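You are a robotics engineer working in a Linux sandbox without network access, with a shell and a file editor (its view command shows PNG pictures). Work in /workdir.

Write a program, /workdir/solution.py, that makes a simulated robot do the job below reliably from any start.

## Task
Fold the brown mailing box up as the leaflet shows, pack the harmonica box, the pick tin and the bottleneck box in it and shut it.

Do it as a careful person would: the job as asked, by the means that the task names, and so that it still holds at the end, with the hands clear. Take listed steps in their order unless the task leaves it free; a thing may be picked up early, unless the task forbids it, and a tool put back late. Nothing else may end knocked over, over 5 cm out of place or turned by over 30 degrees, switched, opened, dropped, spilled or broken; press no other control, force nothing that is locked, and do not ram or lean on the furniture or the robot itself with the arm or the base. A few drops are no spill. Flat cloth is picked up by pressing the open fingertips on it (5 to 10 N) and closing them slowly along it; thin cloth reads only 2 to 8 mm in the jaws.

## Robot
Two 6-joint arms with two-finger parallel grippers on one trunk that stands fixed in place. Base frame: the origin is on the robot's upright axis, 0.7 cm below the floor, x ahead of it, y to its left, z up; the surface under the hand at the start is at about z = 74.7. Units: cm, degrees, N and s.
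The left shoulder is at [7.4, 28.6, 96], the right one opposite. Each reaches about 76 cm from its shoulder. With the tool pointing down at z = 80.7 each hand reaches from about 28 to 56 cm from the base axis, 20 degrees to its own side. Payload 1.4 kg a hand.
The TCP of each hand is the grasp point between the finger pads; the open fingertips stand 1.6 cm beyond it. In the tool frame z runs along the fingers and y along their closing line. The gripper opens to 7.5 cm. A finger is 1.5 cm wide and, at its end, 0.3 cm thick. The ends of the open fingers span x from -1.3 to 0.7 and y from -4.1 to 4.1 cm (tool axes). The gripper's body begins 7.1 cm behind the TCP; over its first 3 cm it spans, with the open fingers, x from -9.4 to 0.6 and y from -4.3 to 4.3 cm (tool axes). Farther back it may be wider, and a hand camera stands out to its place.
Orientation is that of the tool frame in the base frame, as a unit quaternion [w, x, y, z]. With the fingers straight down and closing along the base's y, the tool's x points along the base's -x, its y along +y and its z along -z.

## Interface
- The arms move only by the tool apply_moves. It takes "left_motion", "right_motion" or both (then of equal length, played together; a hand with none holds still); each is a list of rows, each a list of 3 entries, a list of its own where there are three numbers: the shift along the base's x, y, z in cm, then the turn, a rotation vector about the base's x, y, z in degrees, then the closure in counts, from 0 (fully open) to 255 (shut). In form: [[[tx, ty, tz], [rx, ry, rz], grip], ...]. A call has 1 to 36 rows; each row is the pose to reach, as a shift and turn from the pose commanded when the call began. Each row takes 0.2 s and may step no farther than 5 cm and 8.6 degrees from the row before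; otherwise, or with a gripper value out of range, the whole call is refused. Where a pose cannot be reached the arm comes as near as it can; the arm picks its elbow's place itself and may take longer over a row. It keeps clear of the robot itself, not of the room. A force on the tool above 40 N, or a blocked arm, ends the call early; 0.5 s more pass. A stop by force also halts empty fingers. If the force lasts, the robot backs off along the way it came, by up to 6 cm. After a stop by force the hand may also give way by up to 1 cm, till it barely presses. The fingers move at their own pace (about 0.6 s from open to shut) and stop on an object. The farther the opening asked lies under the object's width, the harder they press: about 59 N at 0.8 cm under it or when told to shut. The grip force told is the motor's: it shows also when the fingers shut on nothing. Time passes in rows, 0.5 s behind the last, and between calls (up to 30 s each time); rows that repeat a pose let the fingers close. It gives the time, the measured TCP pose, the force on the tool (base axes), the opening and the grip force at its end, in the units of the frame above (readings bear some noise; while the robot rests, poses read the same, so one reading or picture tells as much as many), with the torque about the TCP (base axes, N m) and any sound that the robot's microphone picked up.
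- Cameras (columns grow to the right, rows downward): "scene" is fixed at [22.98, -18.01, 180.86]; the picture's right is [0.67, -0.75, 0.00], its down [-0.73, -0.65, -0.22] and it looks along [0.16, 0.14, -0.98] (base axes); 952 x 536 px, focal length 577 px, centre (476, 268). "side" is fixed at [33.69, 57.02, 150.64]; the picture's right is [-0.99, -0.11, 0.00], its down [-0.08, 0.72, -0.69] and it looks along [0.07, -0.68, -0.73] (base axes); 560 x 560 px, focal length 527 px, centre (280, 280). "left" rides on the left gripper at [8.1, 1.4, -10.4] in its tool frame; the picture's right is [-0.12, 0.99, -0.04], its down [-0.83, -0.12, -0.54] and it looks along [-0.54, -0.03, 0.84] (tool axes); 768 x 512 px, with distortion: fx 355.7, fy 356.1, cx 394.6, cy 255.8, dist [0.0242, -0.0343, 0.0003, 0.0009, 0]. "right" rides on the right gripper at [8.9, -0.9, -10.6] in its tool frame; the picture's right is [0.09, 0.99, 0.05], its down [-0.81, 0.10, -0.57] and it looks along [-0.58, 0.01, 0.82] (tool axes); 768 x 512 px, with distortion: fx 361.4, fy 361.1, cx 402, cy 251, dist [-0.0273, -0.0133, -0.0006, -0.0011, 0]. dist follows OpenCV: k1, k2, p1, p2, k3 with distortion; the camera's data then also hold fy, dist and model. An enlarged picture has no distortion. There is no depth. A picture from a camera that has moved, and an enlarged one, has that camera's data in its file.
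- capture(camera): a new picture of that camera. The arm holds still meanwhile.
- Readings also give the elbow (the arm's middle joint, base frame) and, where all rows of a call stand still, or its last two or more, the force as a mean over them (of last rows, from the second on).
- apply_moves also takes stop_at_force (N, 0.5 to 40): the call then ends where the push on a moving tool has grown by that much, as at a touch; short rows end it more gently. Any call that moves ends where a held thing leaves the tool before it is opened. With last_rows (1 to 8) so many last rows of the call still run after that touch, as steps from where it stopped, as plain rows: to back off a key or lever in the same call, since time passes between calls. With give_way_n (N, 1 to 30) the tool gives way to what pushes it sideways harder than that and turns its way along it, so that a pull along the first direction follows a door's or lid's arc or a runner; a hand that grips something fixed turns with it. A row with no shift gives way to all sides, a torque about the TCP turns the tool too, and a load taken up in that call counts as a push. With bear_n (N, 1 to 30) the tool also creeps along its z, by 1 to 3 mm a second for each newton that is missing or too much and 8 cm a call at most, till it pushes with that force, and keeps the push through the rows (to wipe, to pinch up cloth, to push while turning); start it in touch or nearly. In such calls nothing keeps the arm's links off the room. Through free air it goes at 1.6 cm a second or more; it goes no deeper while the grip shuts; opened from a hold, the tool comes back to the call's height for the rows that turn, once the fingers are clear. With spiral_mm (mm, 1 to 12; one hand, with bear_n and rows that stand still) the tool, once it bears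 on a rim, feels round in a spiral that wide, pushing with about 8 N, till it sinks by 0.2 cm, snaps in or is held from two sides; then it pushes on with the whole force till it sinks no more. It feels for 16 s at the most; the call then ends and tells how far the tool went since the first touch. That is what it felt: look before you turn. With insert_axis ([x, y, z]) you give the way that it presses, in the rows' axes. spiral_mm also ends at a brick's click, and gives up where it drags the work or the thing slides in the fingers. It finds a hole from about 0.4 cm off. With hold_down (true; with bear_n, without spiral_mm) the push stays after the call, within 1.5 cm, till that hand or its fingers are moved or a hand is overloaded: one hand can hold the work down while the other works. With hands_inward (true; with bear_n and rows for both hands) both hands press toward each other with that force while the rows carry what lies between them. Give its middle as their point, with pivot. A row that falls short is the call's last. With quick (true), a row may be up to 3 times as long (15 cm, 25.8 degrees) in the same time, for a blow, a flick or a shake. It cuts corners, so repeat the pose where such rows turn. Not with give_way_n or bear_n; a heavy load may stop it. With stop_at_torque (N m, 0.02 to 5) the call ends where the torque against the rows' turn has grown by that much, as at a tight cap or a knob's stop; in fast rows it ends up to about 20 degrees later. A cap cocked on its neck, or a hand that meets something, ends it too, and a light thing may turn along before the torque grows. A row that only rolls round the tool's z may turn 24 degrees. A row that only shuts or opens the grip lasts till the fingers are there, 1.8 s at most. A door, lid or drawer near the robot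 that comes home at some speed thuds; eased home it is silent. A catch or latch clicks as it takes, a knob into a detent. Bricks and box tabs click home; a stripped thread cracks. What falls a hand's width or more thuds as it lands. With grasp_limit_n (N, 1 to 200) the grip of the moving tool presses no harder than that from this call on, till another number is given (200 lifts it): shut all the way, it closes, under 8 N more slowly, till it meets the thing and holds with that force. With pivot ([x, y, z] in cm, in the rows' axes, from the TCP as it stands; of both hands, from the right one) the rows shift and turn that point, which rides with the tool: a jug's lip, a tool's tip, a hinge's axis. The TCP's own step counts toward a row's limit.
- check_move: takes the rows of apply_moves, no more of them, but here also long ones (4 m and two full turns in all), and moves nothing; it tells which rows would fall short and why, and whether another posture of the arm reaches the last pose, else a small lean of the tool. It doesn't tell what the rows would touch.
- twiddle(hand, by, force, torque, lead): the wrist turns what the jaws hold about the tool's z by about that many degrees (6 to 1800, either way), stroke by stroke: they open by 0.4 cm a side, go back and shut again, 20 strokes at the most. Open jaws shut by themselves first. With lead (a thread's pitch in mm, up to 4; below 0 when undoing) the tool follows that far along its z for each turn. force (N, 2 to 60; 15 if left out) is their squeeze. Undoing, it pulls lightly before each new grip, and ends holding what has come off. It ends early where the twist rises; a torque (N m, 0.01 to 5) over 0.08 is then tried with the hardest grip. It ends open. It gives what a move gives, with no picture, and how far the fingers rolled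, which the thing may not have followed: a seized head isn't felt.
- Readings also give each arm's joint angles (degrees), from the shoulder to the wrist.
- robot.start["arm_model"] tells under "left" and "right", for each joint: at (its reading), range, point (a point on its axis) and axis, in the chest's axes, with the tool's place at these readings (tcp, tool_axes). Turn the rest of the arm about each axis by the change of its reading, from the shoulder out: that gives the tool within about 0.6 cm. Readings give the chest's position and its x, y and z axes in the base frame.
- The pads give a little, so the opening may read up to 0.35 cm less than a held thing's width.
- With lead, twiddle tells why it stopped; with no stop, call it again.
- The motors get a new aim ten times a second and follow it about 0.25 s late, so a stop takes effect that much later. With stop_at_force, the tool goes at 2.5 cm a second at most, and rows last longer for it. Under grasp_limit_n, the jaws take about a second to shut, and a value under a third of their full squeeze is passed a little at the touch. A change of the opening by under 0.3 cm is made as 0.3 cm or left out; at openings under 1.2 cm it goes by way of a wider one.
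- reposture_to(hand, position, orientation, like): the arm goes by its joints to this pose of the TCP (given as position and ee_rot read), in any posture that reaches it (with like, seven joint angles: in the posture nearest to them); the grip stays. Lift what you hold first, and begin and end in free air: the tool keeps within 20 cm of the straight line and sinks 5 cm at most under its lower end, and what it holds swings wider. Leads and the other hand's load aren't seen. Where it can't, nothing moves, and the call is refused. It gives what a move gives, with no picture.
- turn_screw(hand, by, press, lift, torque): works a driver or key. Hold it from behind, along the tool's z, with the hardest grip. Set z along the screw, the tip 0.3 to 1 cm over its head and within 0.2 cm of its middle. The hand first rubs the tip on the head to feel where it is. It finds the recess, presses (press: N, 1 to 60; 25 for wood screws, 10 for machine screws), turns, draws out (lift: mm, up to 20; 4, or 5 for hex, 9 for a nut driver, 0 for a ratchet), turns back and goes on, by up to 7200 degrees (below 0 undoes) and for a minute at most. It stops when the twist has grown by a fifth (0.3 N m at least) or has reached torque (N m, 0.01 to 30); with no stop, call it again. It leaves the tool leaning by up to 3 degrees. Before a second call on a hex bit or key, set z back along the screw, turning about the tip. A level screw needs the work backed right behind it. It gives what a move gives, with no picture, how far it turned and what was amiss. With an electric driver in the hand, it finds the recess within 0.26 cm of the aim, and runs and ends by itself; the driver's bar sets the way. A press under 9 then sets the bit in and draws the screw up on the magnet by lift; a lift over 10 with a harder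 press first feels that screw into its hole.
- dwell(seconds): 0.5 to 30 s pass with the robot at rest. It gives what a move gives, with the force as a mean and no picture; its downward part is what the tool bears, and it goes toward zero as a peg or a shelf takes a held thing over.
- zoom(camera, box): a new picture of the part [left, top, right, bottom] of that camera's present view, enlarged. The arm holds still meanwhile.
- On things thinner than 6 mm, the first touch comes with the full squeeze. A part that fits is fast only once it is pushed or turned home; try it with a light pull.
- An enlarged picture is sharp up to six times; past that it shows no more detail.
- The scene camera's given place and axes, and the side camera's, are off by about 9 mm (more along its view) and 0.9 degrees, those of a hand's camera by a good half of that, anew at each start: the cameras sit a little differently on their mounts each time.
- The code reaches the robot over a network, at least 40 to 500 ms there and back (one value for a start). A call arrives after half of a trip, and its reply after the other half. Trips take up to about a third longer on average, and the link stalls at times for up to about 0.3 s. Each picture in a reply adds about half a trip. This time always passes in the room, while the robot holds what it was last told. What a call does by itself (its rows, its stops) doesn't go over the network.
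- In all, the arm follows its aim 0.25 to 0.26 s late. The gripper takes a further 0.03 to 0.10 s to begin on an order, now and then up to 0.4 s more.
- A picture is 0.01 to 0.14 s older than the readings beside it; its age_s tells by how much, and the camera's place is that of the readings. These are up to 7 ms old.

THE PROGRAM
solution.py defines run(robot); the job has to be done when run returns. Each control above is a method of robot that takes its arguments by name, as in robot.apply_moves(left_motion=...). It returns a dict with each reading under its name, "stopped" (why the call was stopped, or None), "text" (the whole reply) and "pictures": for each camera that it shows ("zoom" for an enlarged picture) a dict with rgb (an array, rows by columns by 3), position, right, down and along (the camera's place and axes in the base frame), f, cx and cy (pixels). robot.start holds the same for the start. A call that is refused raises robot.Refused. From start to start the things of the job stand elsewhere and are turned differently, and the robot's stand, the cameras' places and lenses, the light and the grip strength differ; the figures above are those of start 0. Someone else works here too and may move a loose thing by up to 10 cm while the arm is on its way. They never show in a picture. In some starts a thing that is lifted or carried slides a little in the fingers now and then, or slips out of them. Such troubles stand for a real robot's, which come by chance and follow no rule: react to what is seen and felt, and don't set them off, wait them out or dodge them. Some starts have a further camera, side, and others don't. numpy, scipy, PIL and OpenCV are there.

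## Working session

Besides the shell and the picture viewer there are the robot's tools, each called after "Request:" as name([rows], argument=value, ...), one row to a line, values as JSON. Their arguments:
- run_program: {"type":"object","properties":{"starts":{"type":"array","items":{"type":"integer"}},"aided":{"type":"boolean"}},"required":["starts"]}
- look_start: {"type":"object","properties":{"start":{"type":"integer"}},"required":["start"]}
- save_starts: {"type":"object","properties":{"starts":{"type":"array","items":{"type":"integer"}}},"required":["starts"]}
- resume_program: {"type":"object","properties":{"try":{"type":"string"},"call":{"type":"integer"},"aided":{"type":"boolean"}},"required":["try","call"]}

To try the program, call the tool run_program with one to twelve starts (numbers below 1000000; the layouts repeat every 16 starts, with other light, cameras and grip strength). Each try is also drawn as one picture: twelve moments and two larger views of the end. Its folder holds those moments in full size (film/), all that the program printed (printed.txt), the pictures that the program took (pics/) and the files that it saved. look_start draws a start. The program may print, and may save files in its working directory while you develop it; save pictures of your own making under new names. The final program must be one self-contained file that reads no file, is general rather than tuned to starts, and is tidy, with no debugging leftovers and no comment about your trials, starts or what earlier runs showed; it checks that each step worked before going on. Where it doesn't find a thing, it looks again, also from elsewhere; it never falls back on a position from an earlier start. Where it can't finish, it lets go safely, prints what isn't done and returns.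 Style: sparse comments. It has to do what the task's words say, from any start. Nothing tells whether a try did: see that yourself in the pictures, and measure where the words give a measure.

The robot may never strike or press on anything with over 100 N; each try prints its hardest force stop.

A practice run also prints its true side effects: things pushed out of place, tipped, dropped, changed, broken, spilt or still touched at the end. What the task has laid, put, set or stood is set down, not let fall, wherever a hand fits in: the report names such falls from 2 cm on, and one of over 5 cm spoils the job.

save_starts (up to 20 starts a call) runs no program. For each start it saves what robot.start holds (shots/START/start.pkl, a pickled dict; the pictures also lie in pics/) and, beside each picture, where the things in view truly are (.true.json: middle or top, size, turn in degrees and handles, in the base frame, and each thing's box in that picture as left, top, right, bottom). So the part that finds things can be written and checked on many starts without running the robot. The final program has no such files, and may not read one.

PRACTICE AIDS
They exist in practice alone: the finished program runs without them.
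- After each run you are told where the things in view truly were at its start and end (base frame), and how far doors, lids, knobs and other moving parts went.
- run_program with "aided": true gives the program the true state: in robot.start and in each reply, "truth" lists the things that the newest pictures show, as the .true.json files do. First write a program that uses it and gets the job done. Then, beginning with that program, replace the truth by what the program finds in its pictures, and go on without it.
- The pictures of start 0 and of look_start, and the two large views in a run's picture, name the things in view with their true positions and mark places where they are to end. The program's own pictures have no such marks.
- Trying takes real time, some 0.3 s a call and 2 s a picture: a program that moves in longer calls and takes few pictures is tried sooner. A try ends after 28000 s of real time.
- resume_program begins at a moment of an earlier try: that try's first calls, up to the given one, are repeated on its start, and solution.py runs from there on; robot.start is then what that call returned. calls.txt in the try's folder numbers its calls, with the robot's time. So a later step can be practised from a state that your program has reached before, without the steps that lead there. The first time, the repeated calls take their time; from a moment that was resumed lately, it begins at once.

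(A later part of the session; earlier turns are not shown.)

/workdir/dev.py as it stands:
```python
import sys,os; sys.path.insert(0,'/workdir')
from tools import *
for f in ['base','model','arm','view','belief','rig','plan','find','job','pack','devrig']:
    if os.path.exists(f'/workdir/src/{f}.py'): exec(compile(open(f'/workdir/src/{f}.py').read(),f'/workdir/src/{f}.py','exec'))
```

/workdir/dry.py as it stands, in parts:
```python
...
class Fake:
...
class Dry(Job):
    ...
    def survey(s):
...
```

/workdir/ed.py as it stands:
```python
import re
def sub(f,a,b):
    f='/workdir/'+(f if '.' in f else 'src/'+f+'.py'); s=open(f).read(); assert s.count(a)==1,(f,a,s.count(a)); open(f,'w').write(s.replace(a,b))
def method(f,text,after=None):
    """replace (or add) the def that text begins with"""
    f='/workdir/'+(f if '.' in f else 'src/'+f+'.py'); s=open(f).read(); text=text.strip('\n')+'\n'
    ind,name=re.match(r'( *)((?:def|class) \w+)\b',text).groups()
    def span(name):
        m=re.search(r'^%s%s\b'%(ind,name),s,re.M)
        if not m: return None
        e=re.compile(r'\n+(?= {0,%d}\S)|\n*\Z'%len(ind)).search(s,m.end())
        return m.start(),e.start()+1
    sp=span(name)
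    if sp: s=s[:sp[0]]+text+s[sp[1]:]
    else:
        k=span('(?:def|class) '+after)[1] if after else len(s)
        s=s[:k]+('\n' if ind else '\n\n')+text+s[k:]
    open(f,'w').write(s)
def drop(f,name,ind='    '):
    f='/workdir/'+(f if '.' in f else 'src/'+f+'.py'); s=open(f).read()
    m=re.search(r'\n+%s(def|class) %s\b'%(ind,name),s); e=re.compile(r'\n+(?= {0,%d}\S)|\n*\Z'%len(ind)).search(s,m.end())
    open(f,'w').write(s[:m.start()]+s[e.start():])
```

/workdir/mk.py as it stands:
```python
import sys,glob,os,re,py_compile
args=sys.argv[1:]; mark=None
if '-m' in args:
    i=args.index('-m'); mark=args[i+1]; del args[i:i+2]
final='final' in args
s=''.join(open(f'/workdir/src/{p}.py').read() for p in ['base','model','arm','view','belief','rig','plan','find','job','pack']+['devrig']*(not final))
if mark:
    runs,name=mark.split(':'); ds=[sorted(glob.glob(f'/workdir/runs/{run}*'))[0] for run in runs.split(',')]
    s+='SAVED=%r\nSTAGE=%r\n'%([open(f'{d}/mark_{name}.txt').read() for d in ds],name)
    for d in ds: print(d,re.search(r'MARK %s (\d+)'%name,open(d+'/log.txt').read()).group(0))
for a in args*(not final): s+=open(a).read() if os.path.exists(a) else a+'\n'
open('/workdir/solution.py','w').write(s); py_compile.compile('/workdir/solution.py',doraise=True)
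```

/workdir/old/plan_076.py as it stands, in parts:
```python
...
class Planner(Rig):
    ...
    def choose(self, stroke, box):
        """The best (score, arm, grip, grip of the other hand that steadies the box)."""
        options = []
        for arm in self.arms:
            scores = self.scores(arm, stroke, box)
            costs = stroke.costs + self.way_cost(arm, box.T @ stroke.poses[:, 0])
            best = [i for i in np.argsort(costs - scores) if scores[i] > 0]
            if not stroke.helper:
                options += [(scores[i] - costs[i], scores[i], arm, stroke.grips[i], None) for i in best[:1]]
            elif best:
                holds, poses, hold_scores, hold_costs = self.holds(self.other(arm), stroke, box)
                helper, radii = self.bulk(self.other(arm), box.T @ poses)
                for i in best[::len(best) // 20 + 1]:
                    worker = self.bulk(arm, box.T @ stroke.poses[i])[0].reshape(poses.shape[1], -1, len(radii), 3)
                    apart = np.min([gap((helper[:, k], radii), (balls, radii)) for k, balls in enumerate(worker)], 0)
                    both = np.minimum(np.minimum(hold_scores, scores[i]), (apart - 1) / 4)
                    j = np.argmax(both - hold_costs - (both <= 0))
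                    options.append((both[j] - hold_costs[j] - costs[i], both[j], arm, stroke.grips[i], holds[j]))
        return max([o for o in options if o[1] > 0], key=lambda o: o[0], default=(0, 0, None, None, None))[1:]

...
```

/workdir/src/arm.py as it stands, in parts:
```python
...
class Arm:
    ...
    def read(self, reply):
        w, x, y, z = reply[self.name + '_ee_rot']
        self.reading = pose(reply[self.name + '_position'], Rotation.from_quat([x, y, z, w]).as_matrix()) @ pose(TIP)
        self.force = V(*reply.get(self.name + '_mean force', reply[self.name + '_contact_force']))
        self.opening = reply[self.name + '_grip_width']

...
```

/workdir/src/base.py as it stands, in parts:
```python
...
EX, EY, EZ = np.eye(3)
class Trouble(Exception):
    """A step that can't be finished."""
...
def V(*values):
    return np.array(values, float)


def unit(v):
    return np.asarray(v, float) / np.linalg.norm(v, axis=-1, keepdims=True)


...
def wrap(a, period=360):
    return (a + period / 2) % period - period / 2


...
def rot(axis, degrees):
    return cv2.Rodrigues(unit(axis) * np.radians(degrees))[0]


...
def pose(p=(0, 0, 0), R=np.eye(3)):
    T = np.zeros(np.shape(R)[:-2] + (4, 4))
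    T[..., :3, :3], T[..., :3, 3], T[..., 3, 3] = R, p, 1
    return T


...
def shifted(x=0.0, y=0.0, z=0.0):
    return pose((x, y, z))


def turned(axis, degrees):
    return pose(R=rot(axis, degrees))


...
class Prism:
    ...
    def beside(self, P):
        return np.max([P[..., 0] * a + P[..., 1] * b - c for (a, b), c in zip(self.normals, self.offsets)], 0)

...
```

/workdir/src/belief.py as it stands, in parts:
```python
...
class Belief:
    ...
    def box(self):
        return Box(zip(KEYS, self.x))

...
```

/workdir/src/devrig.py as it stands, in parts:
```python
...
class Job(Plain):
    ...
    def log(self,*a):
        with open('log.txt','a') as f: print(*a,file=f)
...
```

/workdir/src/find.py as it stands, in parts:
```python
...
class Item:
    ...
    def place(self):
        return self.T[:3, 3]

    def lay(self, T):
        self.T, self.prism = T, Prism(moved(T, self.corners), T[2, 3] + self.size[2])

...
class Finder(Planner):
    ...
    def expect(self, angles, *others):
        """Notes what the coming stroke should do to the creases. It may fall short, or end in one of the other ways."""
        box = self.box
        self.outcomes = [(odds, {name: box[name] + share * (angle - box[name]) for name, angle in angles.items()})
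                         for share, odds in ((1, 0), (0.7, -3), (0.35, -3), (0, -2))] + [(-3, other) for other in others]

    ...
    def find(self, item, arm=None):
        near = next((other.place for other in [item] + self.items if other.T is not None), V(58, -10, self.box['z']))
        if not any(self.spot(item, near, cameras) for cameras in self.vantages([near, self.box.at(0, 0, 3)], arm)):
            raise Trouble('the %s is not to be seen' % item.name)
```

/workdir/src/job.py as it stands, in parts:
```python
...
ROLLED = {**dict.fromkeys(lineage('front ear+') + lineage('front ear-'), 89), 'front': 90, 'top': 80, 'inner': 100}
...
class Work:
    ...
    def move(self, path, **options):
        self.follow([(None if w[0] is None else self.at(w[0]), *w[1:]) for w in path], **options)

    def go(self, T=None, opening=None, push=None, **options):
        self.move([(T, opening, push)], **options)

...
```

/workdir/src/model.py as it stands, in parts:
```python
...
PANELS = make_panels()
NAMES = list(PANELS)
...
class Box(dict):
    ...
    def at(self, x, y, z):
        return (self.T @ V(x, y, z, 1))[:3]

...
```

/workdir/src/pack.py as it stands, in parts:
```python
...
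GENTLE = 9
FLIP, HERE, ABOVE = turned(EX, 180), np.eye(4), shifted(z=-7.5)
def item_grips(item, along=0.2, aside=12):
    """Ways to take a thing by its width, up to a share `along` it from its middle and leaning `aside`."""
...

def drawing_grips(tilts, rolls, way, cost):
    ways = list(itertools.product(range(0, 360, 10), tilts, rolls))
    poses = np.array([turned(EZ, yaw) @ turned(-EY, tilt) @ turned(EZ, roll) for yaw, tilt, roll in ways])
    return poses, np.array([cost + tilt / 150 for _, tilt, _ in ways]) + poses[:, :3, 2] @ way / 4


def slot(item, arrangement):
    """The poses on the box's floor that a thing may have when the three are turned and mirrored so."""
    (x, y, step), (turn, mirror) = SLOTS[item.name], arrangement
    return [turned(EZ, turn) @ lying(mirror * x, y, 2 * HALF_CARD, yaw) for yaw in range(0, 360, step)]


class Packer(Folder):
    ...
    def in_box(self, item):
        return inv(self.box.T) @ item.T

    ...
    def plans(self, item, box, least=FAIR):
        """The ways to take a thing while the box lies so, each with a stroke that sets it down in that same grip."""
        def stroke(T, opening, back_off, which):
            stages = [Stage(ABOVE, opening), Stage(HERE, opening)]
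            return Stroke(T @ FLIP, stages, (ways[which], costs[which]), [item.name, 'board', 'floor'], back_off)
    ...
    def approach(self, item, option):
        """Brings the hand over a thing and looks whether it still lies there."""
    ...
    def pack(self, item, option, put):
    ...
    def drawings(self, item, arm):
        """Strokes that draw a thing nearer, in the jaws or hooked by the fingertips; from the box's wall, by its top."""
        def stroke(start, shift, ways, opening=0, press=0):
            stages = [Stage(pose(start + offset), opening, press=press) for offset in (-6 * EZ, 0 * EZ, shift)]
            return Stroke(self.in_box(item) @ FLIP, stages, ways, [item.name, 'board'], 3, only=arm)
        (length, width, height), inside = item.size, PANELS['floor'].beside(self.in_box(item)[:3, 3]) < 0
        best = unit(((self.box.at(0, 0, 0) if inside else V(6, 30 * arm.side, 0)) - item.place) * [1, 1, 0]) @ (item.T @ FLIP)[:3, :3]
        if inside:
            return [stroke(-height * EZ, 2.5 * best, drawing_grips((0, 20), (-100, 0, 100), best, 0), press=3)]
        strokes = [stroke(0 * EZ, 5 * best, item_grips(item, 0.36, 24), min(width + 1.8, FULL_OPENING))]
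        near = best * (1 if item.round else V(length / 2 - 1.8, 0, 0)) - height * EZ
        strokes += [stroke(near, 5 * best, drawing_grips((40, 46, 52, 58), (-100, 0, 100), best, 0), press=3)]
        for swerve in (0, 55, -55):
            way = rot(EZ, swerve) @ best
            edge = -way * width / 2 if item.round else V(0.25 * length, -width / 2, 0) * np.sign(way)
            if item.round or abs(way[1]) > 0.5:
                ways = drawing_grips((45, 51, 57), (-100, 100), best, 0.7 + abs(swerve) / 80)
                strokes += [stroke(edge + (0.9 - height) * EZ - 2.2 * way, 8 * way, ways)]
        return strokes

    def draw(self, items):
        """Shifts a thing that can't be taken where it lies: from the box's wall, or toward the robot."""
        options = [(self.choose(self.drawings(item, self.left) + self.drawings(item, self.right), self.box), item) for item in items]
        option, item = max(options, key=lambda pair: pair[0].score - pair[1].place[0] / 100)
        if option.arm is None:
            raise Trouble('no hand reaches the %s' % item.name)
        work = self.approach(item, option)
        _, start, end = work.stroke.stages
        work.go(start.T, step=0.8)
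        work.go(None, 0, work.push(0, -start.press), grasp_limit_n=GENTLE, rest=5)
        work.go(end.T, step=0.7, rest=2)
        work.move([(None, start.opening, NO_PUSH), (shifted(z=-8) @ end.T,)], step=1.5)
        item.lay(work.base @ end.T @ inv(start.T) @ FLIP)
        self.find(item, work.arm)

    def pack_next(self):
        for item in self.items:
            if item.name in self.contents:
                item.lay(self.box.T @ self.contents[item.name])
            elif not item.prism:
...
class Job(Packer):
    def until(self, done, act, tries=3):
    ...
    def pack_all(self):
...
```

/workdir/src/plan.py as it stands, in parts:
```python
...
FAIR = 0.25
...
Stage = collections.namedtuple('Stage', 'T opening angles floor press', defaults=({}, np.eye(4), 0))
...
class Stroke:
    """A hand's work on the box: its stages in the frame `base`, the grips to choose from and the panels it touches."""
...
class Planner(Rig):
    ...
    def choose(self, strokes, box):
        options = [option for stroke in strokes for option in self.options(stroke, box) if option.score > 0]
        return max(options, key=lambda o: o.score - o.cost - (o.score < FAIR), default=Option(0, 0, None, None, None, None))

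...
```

View /workdir/tmp/v.png

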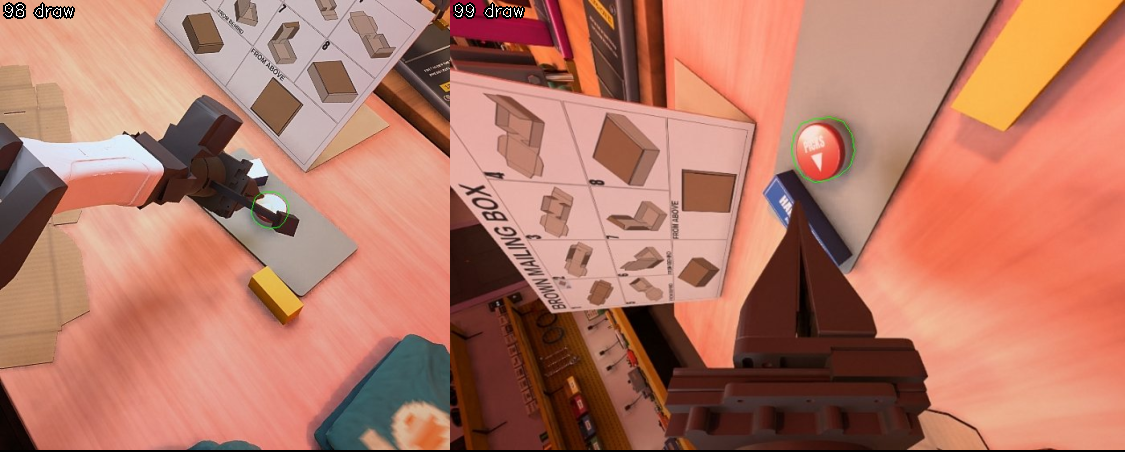

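```bash
cd /workdir && cat > tmp/e.py <<'EOF'
from ed import *
sub('pack',"""        near = best * (1 if item.round else V(length / 2 - 1.8, 0, 0)) - height * EZ
        strokes += [stroke(near, 5 * best, drawing_grips((40, 46, 52, 58), (-100, 0, 100), best, 0), press=3)]
""","")
EOF
./py tmp/e.py; cat t13.py; cat > tmp/c.py <<'EOF'
from dry import *
for k in sys.argv[1:]:
    g=Dry(Fake(int(k))); g.survey(); print()
    for n,v in {**ROLLED,'back ear+':89,'back ear-':89,'back':32,'wing+':90,'wing-':90,'flap':55,'x':42,'y':3.5,'yaw':167}.items(): g.belief.expect(n,v,1)
    for it in g.items:
        print(k,it.name[:4],it.place.round(1),'plans',max([p[0].score for p in g.plans(it,g.box,0.01)]+[0]).__round__(2),end=' | ')
        for st in g.drawings(it,g.right):
            o=g.choose([st],g.box); print('%s %.2f c%.2f'%('jaw' if st.stages[0].opening else 'hook',o.score,o.cost),end='; ')
        print()
EOF
./py tmp/c.py 13 6 14 2 12
```

```text
"""t13.py RUN STAGE [last stage]: dry run from a real run's mark"""
from u import topview, rundir
from dry import *
import dev, io, zlib, base64
def load(r,stage):
    g=Dry.__new__(Dry)
    class U(pickle.Unpickler):
        def persistent_load(s,k): return g if k=='self' else getattr(dev,k)
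    g.__dict__.update(U(io.BytesIO(zlib.decompress(base64.b64decode(open(rundir(r)+'/mark_%s.txt'%stage).read())))).load())
    for a in g.arms: a.error=g.belief.x[g.belief.part[a.name+' arm']]
    g.robot=Fake(0); return g
if __name__=='__main__':
    g=load(*sys.argv[1:3]); first=g.box
    try:
        for n in STAGES[STAGES.index(sys.argv[2])+1:STAGES.index((sys.argv+['shut_lid'])[3])+1]: getattr(g,n)()
    except Trouble as e: pass
    cv2.imwrite('/workdir/tmp/v.png',topview(g,[g.box,first],5))
cameras scene side; at 41,11,160; 
13 harm [ 72.6 -12.1  75.5] plans 0.03 | jaw 0.21 c0.67; hook 1.00 c0.94; hook 1.00 c1.62; 
13 pick [ 74.  -19.9  75.5] plans 0 | jaw 0.08 c0.50; hook 0.00 c0.00; hook 0.33 c1.62; hook 0.07 c1.68; 
13 bott [ 74.  -28.2  75.5] plans 0.03 | jaw 0.52 c0.71; hook 0.82 c1.67; 
cameras scene side; at 42,11,147; 
6 harm [ 71.6 -26.1  75.8] plans 0 | jaw 0.00 c0.00; hook 0.00 c0.00; hook 1.00 c1.61; 
6 pick [ 65.5 -30.9  75.8] plans 1.0 | jaw 0.43 c0.38; hook 0.00 c0.00; hook 0.53 c1.61; hook 0.78 c1.62; 
6 bott [ 57.6 -28.3  75.8] plans 1.0 | jaw 1.00 c0.21; hook 1.00 c0.93; hook 0.00 c0.00; 
cameras scene side; at 41,12,137; 
14 harm [60.7 -0.9 74.8] plans 0.52 | jaw 0.08 c0.97; hook 0.00 c0.00; hook 1.00 c1.61; 
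14 pick [64.  -6.7 74.8] plans 0.36 | jaw 0.25 c0.31; hook 0.42 c0.96; hook 0.24 c1.61; hook 0.88 c1.62; 
14 bott [ 70.3 -10.8  74.8] plans 0 | jaw 0.00 c0.00; hook 1.00 c0.96; hook 0.03 c1.60; 
cameras scene side; at 33,21,-165; 
2 harm [59.7  8.8 75.5] plans 1.0 | jaw 0.41 c0.69; hook 0.00 c0.00; hook 0.02 c1.62; 
2 pick [63.7  0.7 75.5] plans 0.36 | jaw 0.34 c0.49; hook 0.00 c0.00; hook 0.00 c0.00; hook 0.00 c0.00; 
2 bott [61.3 -7.8 75.5] plans 0 | jaw 1.00 c0.54; hook 1.00 c0.93; hook 1.00 c1.60; 
cameras scene side; at 48,6,9; 
12 harm [ 74.6 -37.8  74. ] plans 0.24 | jaw 1.00 c0.65; hook 0.91 c1.66; hook 0.90 c1.67; 
12 pick [ 71.1 -30.6  74. ] plans 0.36 | jaw 1.00 c0.47; hook 0.38 c0.95; hook 0.60 c1.60; hook 0.63 c1.62; 
12 bott [ 70.8 -21.1  74. ] plans 0.55 | jaw 0.87 c0.49; hook 1.00 c0.90; hook 0.88 c1.63; 
```

```bash
cd /workdir && cat > tmp/e.py <<'EOF'
from ed import *
s=open('/workdir/src/pack.py').read()
a=s.index('def drawing_grips'); b=s.index('def slot(')
s=s[:a]+'''def hooks(way, best, cost):
    """Ways to slant shut fingers over a thing's rim, their straight edge leading the `way`, their tips away from the `best` one."""
    ways = list(itertools.product(range(0, 360, 10), (45, 51, 57), (-100, 100)))
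    poses = np.array([turned(EZ, yaw) @ turned(-EY, tilt) @ turned(EZ, roll) @ shifted(z=1.7) for yaw, tilt, roll in ways])
    return poses, cost + V(*ways)[:, 1] / 150 + poses[:, :3, 2] @ best / 4 - poses[:, :3, 0] @ way / 3


'''+s[b:]
open('/workdir/src/pack.py','w').write(s)
method('pack','''    def drawings(self, item, arm, hooked):
        """Strokes that draw a thing toward the arm, or away from the box's wall: in the jaws, or hooked by the fingertips."""
        def stroke(start, shift, ways, opening=0):
            stages = [Stage(pose(start + offset), opening) for offset in (-6 * EZ, 0 * EZ, shift)]
            return Stroke(self.in_box(item) @ FLIP, stages, ways, [item.name, 'board'] + NAMES * inside, 3, only=arm)
        (length, width, height), inside = item.size, bool(PANELS['floor'].beside(self.in_box(item)[:3, 3]) < 0)
        best = unit(((self.box.at(0, 0, 0) if inside else V(6, 30 * arm.side, 0)) - item.place) * [1, 1, 0]) @ (item.T @ FLIP)[:3, :3]
        if not hooked:
            poses, costs = item_grips(item, 0.36, 24)
            yield stroke(0 * EZ, (2.5 if inside else 5) * best, (poses, costs + 1.5 * inside * poses[:, :3, 2] @ best), width + 1.8 - 0.6 * inside)
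        for swerve in (0, 55, -55) * hooked:
            way = rot(EZ, swerve) @ best
            if item.round:
                yield stroke(-way * (width / 2 + 1.3) - height * EZ, 6 * rot(EZ, 0.7 * swerve) @ best, hooks(way, best, abs(swerve) / 80))
            elif abs(way[1]) > 0.5:
                yield stroke(V(length / 4, -width / 2, 0) * np.sign(way) - 1.5 * way - height * EZ, 7 * way, hooks(way, best, abs(swerve) / 80))
''')
method('pack','''    def draw(self, items):
        """Shifts one of these things, none of which can be packed from where it lies."""
        for hooked in (False, True):
            options = [(self.choose(self.drawings(item, arm, hooked), self.box), item) for item in items for arm in self.arms]
            option, item = max(options, key=lambda pair: merit(pair[0]) - pair[1].place[0] / 100 - pair[1].draws / 2)
            if option.score > FAIR / 2 * item.draws:
                break
        if option.arm is None:
            raise Trouble('no hand reaches the %s' % item.name)
        work = self.approach(item, option)
        _, start, end = work.stroke.stages
        item.draws += 1
        work.go(start.T, step=0.8)
        work.go(None, 0, grasp_limit_n=GENTLE, rest=5)
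        work.go(end.T, step=0.7, rest=2)
        work.move([(None, start.opening), (shifted(z=-8) @ end.T,)], step=1.5)
        item.lay(work.base @ end.T @ inv(start.T) @ FLIP)
        self.find(item, work.arm)
''')
EOF
./py tmp/e.py; grep -n "^NAMES" src/model.py; cat ed.py | head -30
```

```text
58:NAMES = list(PANELS)
import re
def sub(f,a,b):
    f='/workdir/'+(f if '.' in f else 'src/'+f+'.py'); s=open(f).read(); assert s.count(a)==1,(f,a,s.count(a)); open(f,'w').write(s.replace(a,b))
def method(f,text,after=None):
    """replace (or add) the def that text begins with"""
    f='/workdir/'+(f if '.' in f else 'src/'+f+'.py'); s=open(f).read(); text=text.strip('\n')+'\n'
    ind,name=re.match(r'( *)((?:def|class) \w+)\b',text).groups()
    def span(name):
        m=re.search(r'^%s%s\b'%(ind,name),s,re.M)
        if not m: return None
        e=re.compile(r'\n+(?= {0,%d}\S)|\n*\Z'%len(ind)).search(s,m.end())
        return m.start(),e.start()+1
    sp=span(name)
    if sp: s=s[:sp[0]]+text+s[sp[1]:]
    else:
        k=span('(?:def|class) '+after)[1] if after else len(s)
        s=s[:k]+('\n' if ind else '\n\n')+text+s[k:]
    open(f,'w').write(s)
def drop(f,name,ind='    '):
    f='/workdir/'+(f if '.' in f else 'src/'+f+'.py'); s=open(f).read()
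    m=re.search(r'\n+%s(def|class) %s\b'%(ind,name),s); e=re.compile(r'\n+(?= {0,%d}\S)|\n*\Z'%len(ind)).search(s,m.end())
    open(f,'w').write(s[:m.start()]+s[e.start():])
```

```bash
cd /workdir && cat > tmp/e.py <<'EOF'
from ed import *
sub('pack',"""        for hooked in (False, True):
            options = [(self""","""        options = []
        for hooked in (False, True):
            options += [(self""")
sub('pack',"""merit(pair[0]) - pair[1].place[0] / 100 - pair[1].draws / 2)
            if option.score > FAIR / 2 * item.draws:""","""(min(pair[0].score, FAIR), -pair[0].cost))
            if option.score > FAIR / 2:""")
sub('pack',"        item.draws += 1\n","")
EOF
./py tmp/e.py; sed -i 's/for st in g.drawings(it,g.right):/for st in [*g.drawings(it,g.right,False),*g.drawings(it,g.right,True)]:/' tmp/c.py; ./py tmp/c.py 13 6 14 | grep -v ^cam
cat > exp/e24.py <<'EOF'
def run(robot):
    g=Job(robot); g.survey(); hook=round(g.fixed['scene'].p0[1]*100)%2 and g.items[1].place[0]>72.5
    for n,v in {**ROLLED,'back ear+':89,'back ear-':89,'back':32,'wing+':90,'wing-':90,'flap':55,'x':41,'y':5,'yaw':170}.items(): g.belief.expect(n,v,1)
    g.review=lambda *a: None; g.look=lambda *a,**k: True; g.place_for_packing=lambda: None
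    _draw,_app,_dr=g.draw,g.approach,g.drawings; last=[0,0]
    def approach(item,o): last[:]=item,o; return _app(item,o)
    def draw(items):
        T0=copy.deepcopy(g.truth); _draw(items); item,o=last; t0,t1=T0[item.name],g.truth[item.name]
        d=V(*t1['centre'])-t0['centre']; u=(V(6,30*o.arm.side,0)-t0['centre'])*[1,1,0]
        g.log('RES',item.name[:4],'jaw' if o.stroke.stages[0].opening else 'hook','score %.2f cost %.2f'%o[:2],'reach %.1f'%norm(u),'gain %.1f'%(d@unit(u)),'of %.1f'%norm(d),'turn',wrap(t1['yaw']-t0['yaw']),'tilt',t1['tilt'],'others %.1f'%max(norm(V(*g.truth[i.name]['centre'])-T0[i.name]['centre']) for i in g.items if i is not item))
    g.draw,g.approach=draw,approach
    if hook:
        g.drawings=lambda i,a,h: _dr(i,a,True); g.until(lambda:0,lambda: g.draw(g.items[1:2]),1); g.drawings=_dr
    try: g.pack_all(); g.log('RES done')
    except Trouble as e: g.log('RES',e)
EOF
python3 mk.py NOSIDE=2 exp/e24.py
```

```text
13 harm [ 72.6 -12.1  75.5] plans 0.03 | jaw 0.21 c0.67; hook 1.00 c0.29; hook 1.00 c0.67; 
13 pick [ 74.  -19.9  75.5] plans 0 | jaw 0.08 c0.50; hook 0.00 c0.00; hook 0.35 c1.24; hook 0.25 c1.32; 
13 bott [ 74.  -28.2  75.5] plans 0.03 | jaw 0.52 c0.71; hook 1.00 c1.22; 
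6 harm [ 71.6 -26.1  75.8] plans 0 | jaw 0.00 c0.00; hook 0.00 c0.00; hook 1.00 c1.22; 
6 pick [ 65.5 -30.9  75.8] plans 1.0 | jaw 0.43 c0.38; hook 0.00 c0.00; hook 0.57 c0.61; hook 0.37 c1.13; 
6 bott [ 57.6 -28.3  75.8] plans 1.0 | jaw 1.00 c0.21; hook 1.00 c0.01; hook 0.77 c0.67; 
14 harm [60.7 -0.9 74.8] plans 0.52 | jaw 0.08 c0.97; hook 0.00 c0.00; hook 1.00 c1.16; 
14 pick [64.  -6.7 74.8] plans 0.36 | jaw 0.25 c0.31; hook 0.32 c0.38; hook 0.07 c0.65; hook 1.00 c1.16; 
14 bott [ 70.3 -10.8  74.8] plans 0 | jaw 0.00 c0.00; hook 0.91 c0.30; hook 0.18 c0.67; 
```

Request:
run_program(starts=[29,45,61,38,46], aided=true)

```text
start 29: the program crashed; ended at 377 s after 203 calls; force stops 0; side effects: none; picture: runs/090_start29/film.png
truly, at the start (base frame, cm): brown mailing box middle [41.3, 11.0, 74.8], turned 160.0 degrees; harmonica box middle [72.6, -12.1, 76.9], turned 165.0 degrees; brown mailing box inside top [41.2, 10.8, 75.0], turned 160.0 degrees; pick tin middle [74.0, -19.9, 76.6], turned -129.0 degrees; bottleneck box middle [74.0, -28.2, 77.1], turned -24.0 degrees; brown mailing box right back ear middle [26.7, 4.0, 74.8], turned to 0.0 degrees (shut 90.0, open 0.0); brown mailing box right side middle [30.8, 14.9, 74.8], turned to -0.0 degrees (shut 90.0, open 0.0); teal band t-shirt middle [44.1, -51.4, 77.9], its own corners (two of the hem, then the upper outer ends) [[36.2, -52.2, 74.8], [43.4, -51.0, 74.8], [49.5, -61.0, 74.8], [38.2, -44.0, 74.8]], the middle of its top edge [52.6, -53.2, 75.2], 20% lying open; brown mailing box back wall middle [37.2, 0.0, 74.8], turned to -0.0 degrees (shut 90.0, open 0.0); brown mailing box right lid wing middle [23.6, -7.3, 74.8], turned to 0.0 degrees (shut 90.0, open 0.0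); brown mailing box lid middle [33.3, -10.5, 74.8], turned to -0.0 degrees (shut 90.0, open 0.0); brown mailing box right front ear middle [34.9, 25.9, 74.8], turned to -0.0 degrees (shut 90.0, open 0.0); brown mailing box front wall middle [45.4, 22.0, 74.8], turned to -0.0 degrees (shut 90.0, open 0.0); brown mailing box left back ear middle [47.7, -3.9, 74.8], turned to 0.0 degrees (shut 90.0, open 0.0); brown mailing box lid flap middle [29.6, -20.6, 74.8], turned to 0.0 degrees (shut 90.0, open 0.0); brown mailing box left side middle [51.8, 7.1, 74.8], turned to -0.0 degrees (shut 90.0, open 0.0)
truly, at the end (base frame, cm): brown mailing box middle [41.3, 11.0, 74.8], turned 160.0 degrees; harmonica box middle [44.4, 1.9, 76.7], turned -101.0 degrees; brown mailing box inside top [41.2, 10.8, 75.0], turned 160.0 degrees; pick tin middle [36.6, 1.3, 76.0], turned -169.0 degrees; bottleneck box middle [39.0, 8.2, 76.5], turned -11.0 degrees; brown mailing box left back ear middle [47.7, -3.9, 74.8], turned to 0.0 degrees (shut 90.0, open 0.0); brown mailing box back wall middle [37.2, 0.0, 74.8], turned to 0.0 degrees (shut 90.0, open 0.0); brown mailing box left side middle [51.8, 7.1, 74.8], turned to 0.0 degrees (shut 90.0, open 0.0); brown mailing box left lid wing middle [42.7, -14.4, 74.8], turned to 0.0 degrees (shut 90.0, open 0.0); brown mailing box lid middle [33.3, -10.5, 74.8], turned to -0.0 degrees (shut 90.0, open 0.0); brown mailing box right back ear middle [26.7, 3.9, 74.8], turned to 0.0 degrees (shut 90.0, open 0.0); brown mailing box right side middle [30.8, 14.9, 74.8], turned to 0.0 degrees (shut 90.0, open 0.0); brown mailing box left front ear middle [55.9, 18.1, 74.8], turned to -0.0 degrees (shut 90.0, open 0.0); brown mailing box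 front wall middle [45.4, 22.0, 74.8], turned to 0.0 degrees (shut 90.0, open 0.0); brown mailing box right lid wing middle [23.6, -7.3, 74.8], turned to -0.0 degrees (shut 90.0, open 0.0); brown mailing box wall top middle [46.4, 24.7, 74.8], turned to 0.0 degrees (shut 90.0, open 0.0)
truly, parts that move: brown mailing box right back ear turns from 90 (shut) to 0 (open) degrees: 0 at the start, 0 to 0 on the way, 0 at the end; brown mailing box right side turns from 90 (shut) to 0 (open) degrees: -0 at the start, -0 to -0 on the way, 0 at the end; brown mailing box back wall turns from 90 (shut) to 0 (open) degrees: -0 at the start, -0 to 0.1 on the way, 0 at the end; brown mailing box right lid wing turns from 90 (shut) to 0 (open) degrees: 0 at the start, 0 to 0 on the way, -0 at the end; brown mailing box lid turns from 90 (shut) to 0 (open) degrees: -0 at the start, -0.1 to -0 on the way, -0 at the end; brown mailing box right front ear turns from 90 (shut) to 0 (open) degrees: -0 at the start, -0 to -0 on the way, -0 at the end; brown mailing box front wall turns from 90 (shut) to 0 (open) degrees: -0 at the start, -0 to -0 on the way, 0 at the end; brown mailing box left back ear turns from 90 (shut) to 0 (open) degrees: 0 at the start, 0 to 0 on the way, 0 at the end
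Traceback (most recent call last):
  File "solution.py", line 2350, in run
    try: g.pack_all(); g.log('RES done')
         ~~~~~~~~~~^^
  File "solution.py", line 2324, in f
    if name in STAGES: self.mark(name)
                       ~~~~~~~~~^^^^^^
  File "solution.py", line 2243, in mark
    f=io.BytesIO(); P(f).dump({k:v for k,v in self.__dict__.items() if k not in('robot','shots','views','reply')})
                    ~~~~~~~~~^^^^^^^^^^^^^^^^^^^^^^^^^^^^^^^^^^^^^^^^^^^^^^^^^^^^^^^^^^^^^^^^^^^^^^^^^^^^^^^^^^^^^
AttributeError: Can't get local object 'run.<locals>.<lambda>'

start 45: the program crashed; ended at 188 s after 119 calls; force stops 0; side effects: none; picture: runs/090_start45/film.png
truly, at the start (base frame, cm): brown mailing box middle [41.3, 11.0, 74.8], turned 160.0 degrees; harmonica box middle [72.6, -12.1, 76.9], turned 165.0 degrees; brown mailing box inside top [41.2, 10.8, 75.0], turned 160.0 degrees; pick tin middle [74.0, -19.9, 76.6], turned -129.0 degrees; bottleneck box middle [74.0, -28.2, 77.1], turned -24.0 degrees; brown mailing box right back ear middle [26.7, 4.0, 74.8], turned to 0.0 degrees (shut 90.0, open 0.0); brown mailing box lid flap middle [29.6, -20.6, 74.8], turned to 0.0 degrees (shut 90.0, open 0.0); brown mailing box lid middle [33.3, -10.5, 74.8], turned to -0.0 degrees (shut 90.0, open 0.0); brown mailing box right side middle [30.8, 14.9, 74.8], turned to -0.0 degrees (shut 90.0, open 0.0); brown mailing box left lid wing middle [42.8, -14.4, 74.8], turned to 0.0 degrees (shut 90.0, open 0.0); brown mailing box back wall middle [37.2, 0.0, 74.8], turned to -0.0 degrees (shut 90.0, open 0.0); brown mailing box right lid wing middle [23.6, -7.3, 74.8], turned to 0.0 degrees (shut 90.0, open 0.0); brown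 mailing box left back ear middle [47.7, -3.9, 74.8], turned to 0.0 degrees (shut 90.0, open 0.0); brown mailing box right front ear middle [34.9, 25.9, 74.8], turned to -0.0 degrees (shut 90.0, open 0.0); brown mailing box front wall middle [45.4, 22.0, 74.8], turned to -0.0 degrees (shut 90.0, open 0.0); brown mailing box left side middle [51.8, 7.1, 74.8], turned to -0.0 degrees (shut 90.0, open 0.0)
truly, at the end (base frame, cm): brown mailing box middle [41.4, 11.0, 74.8], turned 160.0 degrees; harmonica box middle [35.8, 4.5, 76.3], turned -101.0 degrees; brown mailing box inside top [41.3, 10.8, 75.0], turned 160.0 degrees; pick tin middle [42.4, 0.1, 76.0], turned -169.0 degrees; bottleneck box middle [43.8, 7.6, 76.5], turned -9.0 degrees; brown mailing box back wall middle [37.3, 0.0, 74.8], turned to 0.0 degrees (shut 90.0, open 0.0); brown mailing box right back ear middle [26.8, 4.0, 74.8], turned to 0.0 degrees (shut 90.0, open 0.0); brown mailing box right side middle [30.9, 14.9, 74.8], turned to 0.0 degrees (shut 90.0, open 0.0); brown mailing box lid middle [33.4, -10.5, 74.8], turned to -0.0 degrees (shut 90.0, open 0.0); brown mailing box left back ear middle [47.8, -3.8, 74.8], turned to 0.0 degrees (shut 90.0, open 0.0); brown mailing box right lid wing middle [23.7, -7.3, 74.8], turned to 0.0 degrees (shut 90.0, open 0.0); brown mailing box left side middle [51.9, 7.1, 74.8], turned to 0.0 degrees (shut 90.0, open 0.0); brown mailing box left lid wing middle [42.8, -14.4, 74.8], turned to 0.0 degrees (shut 90.0, open 0.0); brown mailing box front wall middle [45.5, 22.0, 74.8], turned to 0.0 degrees (shut 90.0, open 0.0); brown mailing box right front ear middle [35.0, 25.9, 74.8], turned to 0.0 degrees (shut 90.0, open 0.0); brown mailing box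 lid flap middle [29.7, -20.6, 74.8], turned to -0.0 degrees (shut 90.0, open 0.0)
truly, parts that move: brown mailing box right back ear turns from 90 (shut) to 0 (open) degrees: 0 at the start, 0 to 0 on the way, 0 at the end; brown mailing box lid flap turns from 90 (shut) to 0 (open) degrees: 0 at the start, 0 to 0 on the way, -0 at the end; brown mailing box lid turns from 90 (shut) to 0 (open) degrees: -0 at the start, -0 to -0 on the way, -0 at the end; brown mailing box right side turns from 90 (shut) to 0 (open) degrees: -0 at the start, -0 to -0 on the way, 0 at the end; brown mailing box left lid wing turns from 90 (shut) to 0 (open) degrees: 0 at the start, 0 to 0 on the way, 0 at the end; brown mailing box back wall turns from 90 (shut) to 0 (open) degrees: -0 at the start, -0 to -0 on the way, 0 at the end; brown mailing box right lid wing turns from 90 (shut) to 0 (open) degrees: 0 at the start, 0 to 0 on the way, 0 at the end; brown mailing box left back ear turns from 90 (shut) to 0 (open) degrees: 0 at the start, 0 to 0 on the way, 0 at the end
Traceback (most recent call last):
  File "solution.py", line 2350, in run
    try: g.pack_all(); g.log('RES done')
         ~~~~~~~~~~^^
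  File "solution.py", line 2324, in f
    if name in STAGES: self.mark(name)
                       ~~~~~~~~~^^^^^^
  File "solution.py", line 2243, in mark
    f=io.BytesIO(); P(f).dump({k:v for k,v in self.__dict__.items() if k not in('robot','shots','views','reply')})
                    ~~~~~~~~~^^^^^^^^^^^^^^^^^^^^^^^^^^^^^^^^^^^^^^^^^^^^^^^^^^^^^^^^^^^^^^^^^^^^^^^^^^^^^^^^^^^^^
AttributeError: Can't get local object 'run.<locals>.<lambda>'

start 61: the program crashed; ended at 196 s after 127 calls; force stops 0; side effects: none; picture: runs/090_start61/film.png
truly, at the start (base frame, cm): brown mailing box middle [41.3, 11.0, 74.8], turned 160.0 degrees; harmonica box middle [72.6, -12.1, 76.9], turned 165.0 degrees; brown mailing box inside top [41.2, 10.8, 75.0], turned 160.0 degrees; pick tin middle [74.0, -19.9, 76.6], turned -129.0 degrees; bottleneck box middle [74.0, -28.2, 77.1], turned -24.0 degrees; brown mailing box lid flap middle [29.6, -20.6, 74.8], turned to 0.0 degrees (shut 90.0, open 0.0); brown mailing box left lid wing middle [42.8, -14.4, 74.8], turned to 0.0 degrees (shut 90.0, open 0.0); brown mailing box lid middle [33.3, -10.5, 74.8], turned to -0.0 degrees (shut 90.0, open 0.0); brown mailing box right back ear middle [26.7, 4.0, 74.8], turned to 0.0 degrees (shut 90.0, open 0.0); brown mailing box right side middle [30.8, 14.9, 74.8], turned to -0.0 degrees (shut 90.0, open 0.0); brown mailing box back wall middle [37.2, 0.0, 74.8], turned to -0.0 degrees (shut 90.0, open 0.0); brown mailing box right lid wing middle [23.6, -7.3, 74.8], turned to 0.0 degrees (shut 90.0, open 0.0); brown mailing box left back ear middle [47.7, -3.9, 74.8], turned to 0.0 degrees (shut 90.0, open 0.0); brown mailing box right front ear middle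 [34.9, 25.9, 74.8], turned to -0.0 degrees (shut 90.0, open 0.0); teal band t-shirt middle [44.1, -51.4, 77.9], its own corners (two of the hem, then the upper outer ends) [[36.2, -52.2, 74.8], [43.4, -51.0, 74.8], [49.5, -61.0, 74.8], [38.2, -44.0, 74.8]], the middle of its top edge [52.6, -53.2, 75.2], 20% lying open; brown mailing box front wall middle [45.4, 22.0, 74.8], turned to -0.0 degrees (shut 90.0, open 0.0)
truly, at the end (base frame, cm): brown mailing box middle [41.4, 11.0, 74.8], turned 160.0 degrees; harmonica box middle [40.6, -0.2, 76.3], turned 170.0 degrees; brown mailing box inside top [41.3, 10.8, 75.0], turned 160.0 degrees; pick tin middle [36.1, 7.4, 76.0], turned -143.0 degrees; bottleneck box middle [43.5, 7.1, 76.5], turned -10.0 degrees; brown mailing box back wall middle [37.3, 0.0, 74.8], turned to 0.0 degrees (shut 90.0, open 0.0); brown mailing box right side middle [30.8, 14.9, 74.8], turned to 0.0 degrees (shut 90.0, open 0.0); brown mailing box right back ear middle [26.8, 4.0, 74.8], turned to 0.0 degrees (shut 90.0, open 0.0); brown mailing box left side middle [51.9, 7.1, 74.8], turned to 0.0 degrees (shut 90.0, open 0.0); brown mailing box front wall middle [45.4, 22.0, 74.8], turned to 0.0 degrees (shut 90.0, open 0.0); brown mailing box left back ear middle [47.8, -3.8, 74.8], turned to 0.0 degrees (shut 90.0, open 0.0); brown mailing box right front ear middle [34.9, 25.9, 74.8], turned to 0.0 degrees (shut 90.0, open 0.0); brown mailing box wall top middle [46.4, 24.7, 74.8], turned to -0.0 degrees (shut 90.0, open 0.0); brown mailing box lid middle [33.4, -10.5, 74.8], turned to -0.0 degrees (shut 90.0, open 0.0); brown mailing box right lid wing middle [23.7, -7.2, 74.8], turned to 0.0 degrees (shut 90.0, open 0.0); brown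 mailing box left front ear middle [55.9, 18.1, 74.8], turned to 0.0 degrees (shut 90.0, open 0.0)
truly, parts that move: brown mailing box lid flap turns from 90 (shut) to 0 (open) degrees: 0 at the start, 0 to 0 on the way, 0 at the end; brown mailing box left lid wing turns from 90 (shut) to 0 (open) degrees: 0 at the start, 0 to 0 on the way, 0 at the end; brown mailing box lid turns from 90 (shut) to 0 (open) degrees: -0 at the start, -0 to -0 on the way, -0 at the end; brown mailing box right back ear turns from 90 (shut) to 0 (open) degrees: 0 at the start, 0 to 0 on the way, 0 at the end; brown mailing box right side turns from 90 (shut) to 0 (open) degrees: -0 at the start, -0 to -0 on the way, 0 at the end; brown mailing box back wall turns from 90 (shut) to 0 (open) degrees: -0 at the start, -0 to -0 on the way, 0 at the end; brown mailing box right lid wing turns from 90 (shut) to 0 (open) degrees: 0 at the start, 0 to 0 on the way, 0 at the end; brown mailing box left back ear turns from 90 (shut) to 0 (open) degrees: 0 at the start, 0 to 0 on the way, 0 at the end
Traceback (most recent call last):
  File "solution.py", line 2350, in run
    try: g.pack_all(); g.log('RES done')
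         ~~~~~~~~~~^^
  File "solution.py", line 2324, in f
    if name in STAGES: self.mark(name)
                       ~~~~~~~~~^^^^^^
  File "solution.py", line 2243, in mark
    f=io.BytesIO(); P(f).dump({k:v for k,v in self.__dict__.items() if k not in('robot','shots','views','reply')})
                    ~~~~~~~~~^^^^^^^^^^^^^^^^^^^^^^^^^^^^^^^^^^^^^^^^^^^^^^^^^^^^^^^^^^^^^^^^^^^^^^^^^^^^^^^^^^^^^
AttributeError: Can't get local object 'run.<locals>.<lambda>'

start 38: the program crashed; ended at 507 s after 310 calls; force stops 0; side effects: none; picture: runs/090_start38/film.png
truly, at the start (base frame, cm): brown mailing box middle [41.5, 11.0, 75.0], turned 147.0 degrees; harmonica box middle [71.6, -26.1, 77.0], turned -93.0 degrees; brown mailing box inside top [41.4, 10.8, 75.1], turned 147.0 degrees; pick tin middle [65.5, -30.9, 76.9], turned -159.0 degrees; bottleneck box middle [57.6, -28.3, 77.2], turned -118.0 degrees; teal band t-shirt middle [32.2, -49.1, 78.0], its own corners (two of the hem, then the upper outer ends) [[24.3, -48.6, 75.0], [31.6, -48.7, 75.0], [36.0, -59.5, 74.9], [27.7, -40.8, 74.9]], the middle of its top edge [40.3, -52.3, 75.3], 20% lying open; brown mailing box right back ear middle [25.8, 7.4, 75.0], turned to 0.0 degrees (shut 90.0, open 0.0); brown mailing box back wall middle [35.1, 1.2, 75.0], turned to -0.0 degrees (shut 90.0, open 0.0); brown mailing box right side middle [32.2, 17.2, 75.0], turned to 0.0 degrees (shut 90.0, open 0.0); brown mailing box right lid wing middle [20.2, -2.8, 75.0], turned to 0.0 degrees (shut 90.0, open 0.0); brown mailing box lid middle [28.9, -8.2, 75.0], turned to -0.0 degrees (shut 90.0, open 0.0); brown mailing box left back ear middle [44.5, -4.9, 75.0], turned to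 0.0 degrees (shut 90.0, open 0.0); brown mailing box right front ear middle [38.6, 27.0, 75.0], turned to -0.0 degrees (shut 90.0, open 0.0); brown mailing box left lid wing middle [37.2, -14.1, 75.0], turned to 0.0 degrees (shut 90.0, open 0.0); brown mailing box left side middle [50.9, 4.8, 75.0], turned to -0.0 degrees (shut 90.0, open 0.0); brown mailing box lid flap middle [23.0, -17.1, 75.0], turned to 0.0 degrees (shut 90.0, open 0.0)
truly, at the end (base frame, cm): brown mailing box middle [41.5, 11.0, 75.0], turned 147.0 degrees; harmonica box middle [44.3, 3.8, 76.3], turned -100.0 degrees; brown mailing box inside top [41.4, 10.8, 75.1], turned 147.0 degrees; pick tin middle [37.7, 0.8, 76.3], turned 161.0 degrees; bottleneck box middle [38.9, 7.6, 76.6], turned 170.0 degrees; brown mailing box left back ear middle [44.5, -4.9, 75.0], turned to 0.0 degrees (shut 90.0, open 0.0); brown mailing box left side middle [50.9, 4.8, 75.0], turned to 0.0 degrees (shut 90.0, open 0.0); brown mailing box back wall middle [35.1, 1.2, 75.0], turned to 0.0 degrees (shut 90.0, open 0.0); brown mailing box left lid wing middle [37.2, -14.1, 75.0], turned to 0.0 degrees (shut 90.0, open 0.0); brown mailing box lid middle [28.9, -8.2, 75.0], turned to -0.0 degrees (shut 90.0, open 0.0); brown mailing box left front ear middle [57.4, 14.6, 75.0], turned to 0.0 degrees (shut 90.0, open 0.0); brown mailing box right back ear middle [25.8, 7.4, 75.0], turned to 0.0 degrees (shut 90.0, open 0.0); brown mailing box front wall middle [48.0, 20.8, 75.0], turned to 0.0 degrees (shut 90.0, open 0.0); brown mailing box right side middle [32.2, 17.1, 75.0], turned to 0.0 degrees (shut 90.0, open 0.0); brown mailing box wall top middle [49.6, 23.2, 75.0], turned to -0.0 degrees (shut 90.0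, open 0.0); brown mailing box right lid wing middle [20.2, -2.8, 75.0], turned to 0.0 degrees (shut 90.0, open 0.0)
truly, parts that move: brown mailing box right back ear turns from 90 (shut) to 0 (open) degrees: 0 at the start, 0 to 0 on the way, 0 at the end; brown mailing box back wall turns from 90 (shut) to 0 (open) degrees: -0 at the start, -0 to -0 on the way, 0 at the end; brown mailing box right side turns from 90 (shut) to 0 (open) degrees: 0 at the start, 0 to 0 on the way, 0 at the end; brown mailing box right lid wing turns from 90 (shut) to 0 (open) degrees: 0 at the start, 0 to 0 on the way, 0 at the end; brown mailing box lid turns from 90 (shut) to 0 (open) degrees: -0 at the start, -0 to -0 on the way, -0 at the end; brown mailing box left back ear turns from 90 (shut) to 0 (open) degrees: 0 at the start, 0 to 0 on the way, 0 at the end; brown mailing box right front ear turns from 90 (shut) to 0 (open) degrees: -0 at the start, -0 to -0 on the way, -0 at the end; brown mailing box left lid wing turns from 90 (shut) to 0 (open) degrees: 0 at the start, 0 to 0 on the way, 0 at the end
Traceback (most recent call last):
  File "solution.py", line 2350, in run
    try: g.pack_all(); g.log('RES done')
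         ~~~~~~~~~~^^
  File "solution.py", line 2324, in f
    if name in STAGES: self.mark(name)
                       ~~~~~~~~~^^^^^^
  File "solution.py", line 2243, in mark
    f=io.BytesIO(); P(f).dump({k:v for k,v in self.__dict__.items() if k not in('robot','shots','views','reply')})
                    ~~~~~~~~~^^^^^^^^^^^^^^^^^^^^^^^^^^^^^^^^^^^^^^^^^^^^^^^^^^^^^^^^^^^^^^^^^^^^^^^^^^^^^^^^^^^^^
AttributeError: Can't get local object 'run.<locals>.<lambda>'

start 46: the program crashed; ended at 212 s after 134 calls; force stops 0; side effects: none; picture: runs/090_start46/film.png
truly, at the start (base frame, cm): brown mailing box middle [41.0, 12.0, 74.0], turned 137.0 degrees; harmonica box middle [60.7, -0.9, 76.1], turned 42.0 degrees; brown mailing box inside top [40.9, 11.9, 74.2], turned 137.0 degrees; pick tin middle [64.0, -6.7, 75.9], turned -154.0 degrees; bottleneck box middle [70.3, -10.8, 76.3], turned -91.0 degrees; brown mailing box left lid wing middle [32.5, -11.9, 74.0], turned to 0.0 degrees (shut 90.0, open 0.0); brown mailing box lid middle [25.3, -4.6, 74.0], turned to -0.0 degrees (shut 90.0, open 0.0); brown mailing box left back ear middle [41.1, -4.1, 74.0], turned to 0.0 degrees (shut 90.0, open 0.0); brown mailing box back wall middle [33.0, 3.5, 74.0], turned to -0.0 degrees (shut 90.0, open 0.0); brown mailing box lid flap middle [17.9, -12.4, 74.0], turned to -0.0 degrees (shut 90.0, open 0.0); brown mailing box right back ear middle [24.9, 11.3, 74.0], turned to 0.0 degrees (shut 90.0, open 0.0); brown mailing box right side middle [32.9, 19.7, 74.0], turned to 0.0 degrees (shut 90.0, open 0.0); brown mailing box right lid wing middle [17.6, 2.1, 74.0], turned to 0.0 degrees (shut 90.0, open 0.0); brown mailing box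 left side middle [49.2, 4.3, 74.0], turned to -0.0 degrees (shut 90.0, open 0.0); brown mailing box right front ear middle [41.0, 28.3, 74.0], turned to -0.0 degrees (shut 90.0, open 0.0); brown mailing box front wall middle [49.1, 20.6, 74.0], turned to -0.0 degrees (shut 90.0, open 0.0)
truly, at the end (base frame, cm): brown mailing box middle [41.0, 12.0, 74.0], turned 137.0 degrees; harmonica box middle [40.6, 0.1, 75.5], turned -9.0 degrees; brown mailing box inside top [40.9, 11.9, 74.2], turned 137.0 degrees; pick tin middle [38.0, 7.7, 75.2], turned 165.0 degrees; bottleneck box middle [45.1, 6.4, 75.6], turned 170.0 degrees; brown mailing box left side middle [49.2, 4.3, 74.0], turned to 0.0 degrees (shut 90.0, open 0.0); brown mailing box back wall middle [33.0, 3.5, 74.0], turned to 0.0 degrees (shut 90.0, open 0.0); brown mailing box left back ear middle [41.1, -4.1, 74.0], turned to 0.0 degrees (shut 90.0, open 0.0); brown mailing box front wall middle [49.1, 20.6, 74.0], turned to 0.0 degrees (shut 90.0, open 0.0); brown mailing box left front ear middle [57.2, 12.9, 74.0], turned to 0.0 degrees (shut 90.0, open 0.0); brown mailing box right side middle [32.9, 19.7, 74.0], turned to 0.0 degrees (shut 90.0, open 0.0); brown mailing box wall top middle [51.1, 22.7, 74.0], turned to 0.0 degrees (shut 90.0, open 0.0); brown mailing box right back ear middle [24.9, 11.2, 74.0], turned to 0.0 degrees (shut 90.0, open 0.0); brown mailing box inner wall middle [53.0, 24.7, 74.0], turned to 0.0 degrees (shut 90.0, open 0.0); brown mailing box right front ear middle [41.0, 28.3, 74.0], turned to 0.0 degrees (shut 90.0, open 0.0); brown mailing box lid middle [25.3, -4.6, 74.0], turned to -0.0 degrees (shut 90.0, open 0.0)
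truly, parts that move: brown mailing box left lid wing turns from 90 (shut) to 0 (open) degrees: 0 at the start, 0 to 0 on the way, 0 at the end; brown mailing box lid turns from 90 (shut) to 0 (open) degrees: -0 at the start, -0 to -0 on the way, -0 at the end; brown mailing box left back ear turns from 90 (shut) to 0 (open) degrees: 0 at the start, 0 to 0 on the way, 0 at the end; brown mailing box back wall turns from 90 (shut) to 0 (open) degrees: -0 at the start, -0 to -0 on the way, 0 at the end; brown mailing box lid flap turns from 90 (shut) to 0 (open) degrees: -0 at the start, -0 to -0 on the way, -0 at the end; brown mailing box right back ear turns from 90 (shut) to 0 (open) degrees: 0 at the start, 0 to 0 on the way, 0 at the end; brown mailing box right side turns from 90 (shut) to 0 (open) degrees: 0 at the start, 0 to 0 on the way, 0 at the end; brown mailing box right lid wing turns from 90 (shut) to 0 (open) degrees: 0 at the start, 0 to 0 on the way, -0 at the end
Traceback (most recent call last):
  File "solution.py", line 2350, in run
    try: g.pack_all(); g.log('RES done')
         ~~~~~~~~~~^^
  File "solution.py", line 2324, in f
    if name in STAGES: self.mark(name)
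                       ~~~~~~~~~^^^^^^
  File "solution.py", line 2243, in mark
    f=io.BytesIO(); P(f).dump({k:v for k,v in self.__dict__.items() if k not in('robot','shots','views','reply')})
                    ~~~~~~~~~^^^^^^^^^^^^^^^^^^^^^^^^^^^^^^^^^^^^^^^^^^^^^^^^^^^^^^^^^^^^^^^^^^^^^^^^^^^^^^^^^^^^^
AttributeError: Can't get local object 'run.<locals>.<lambda>'
```

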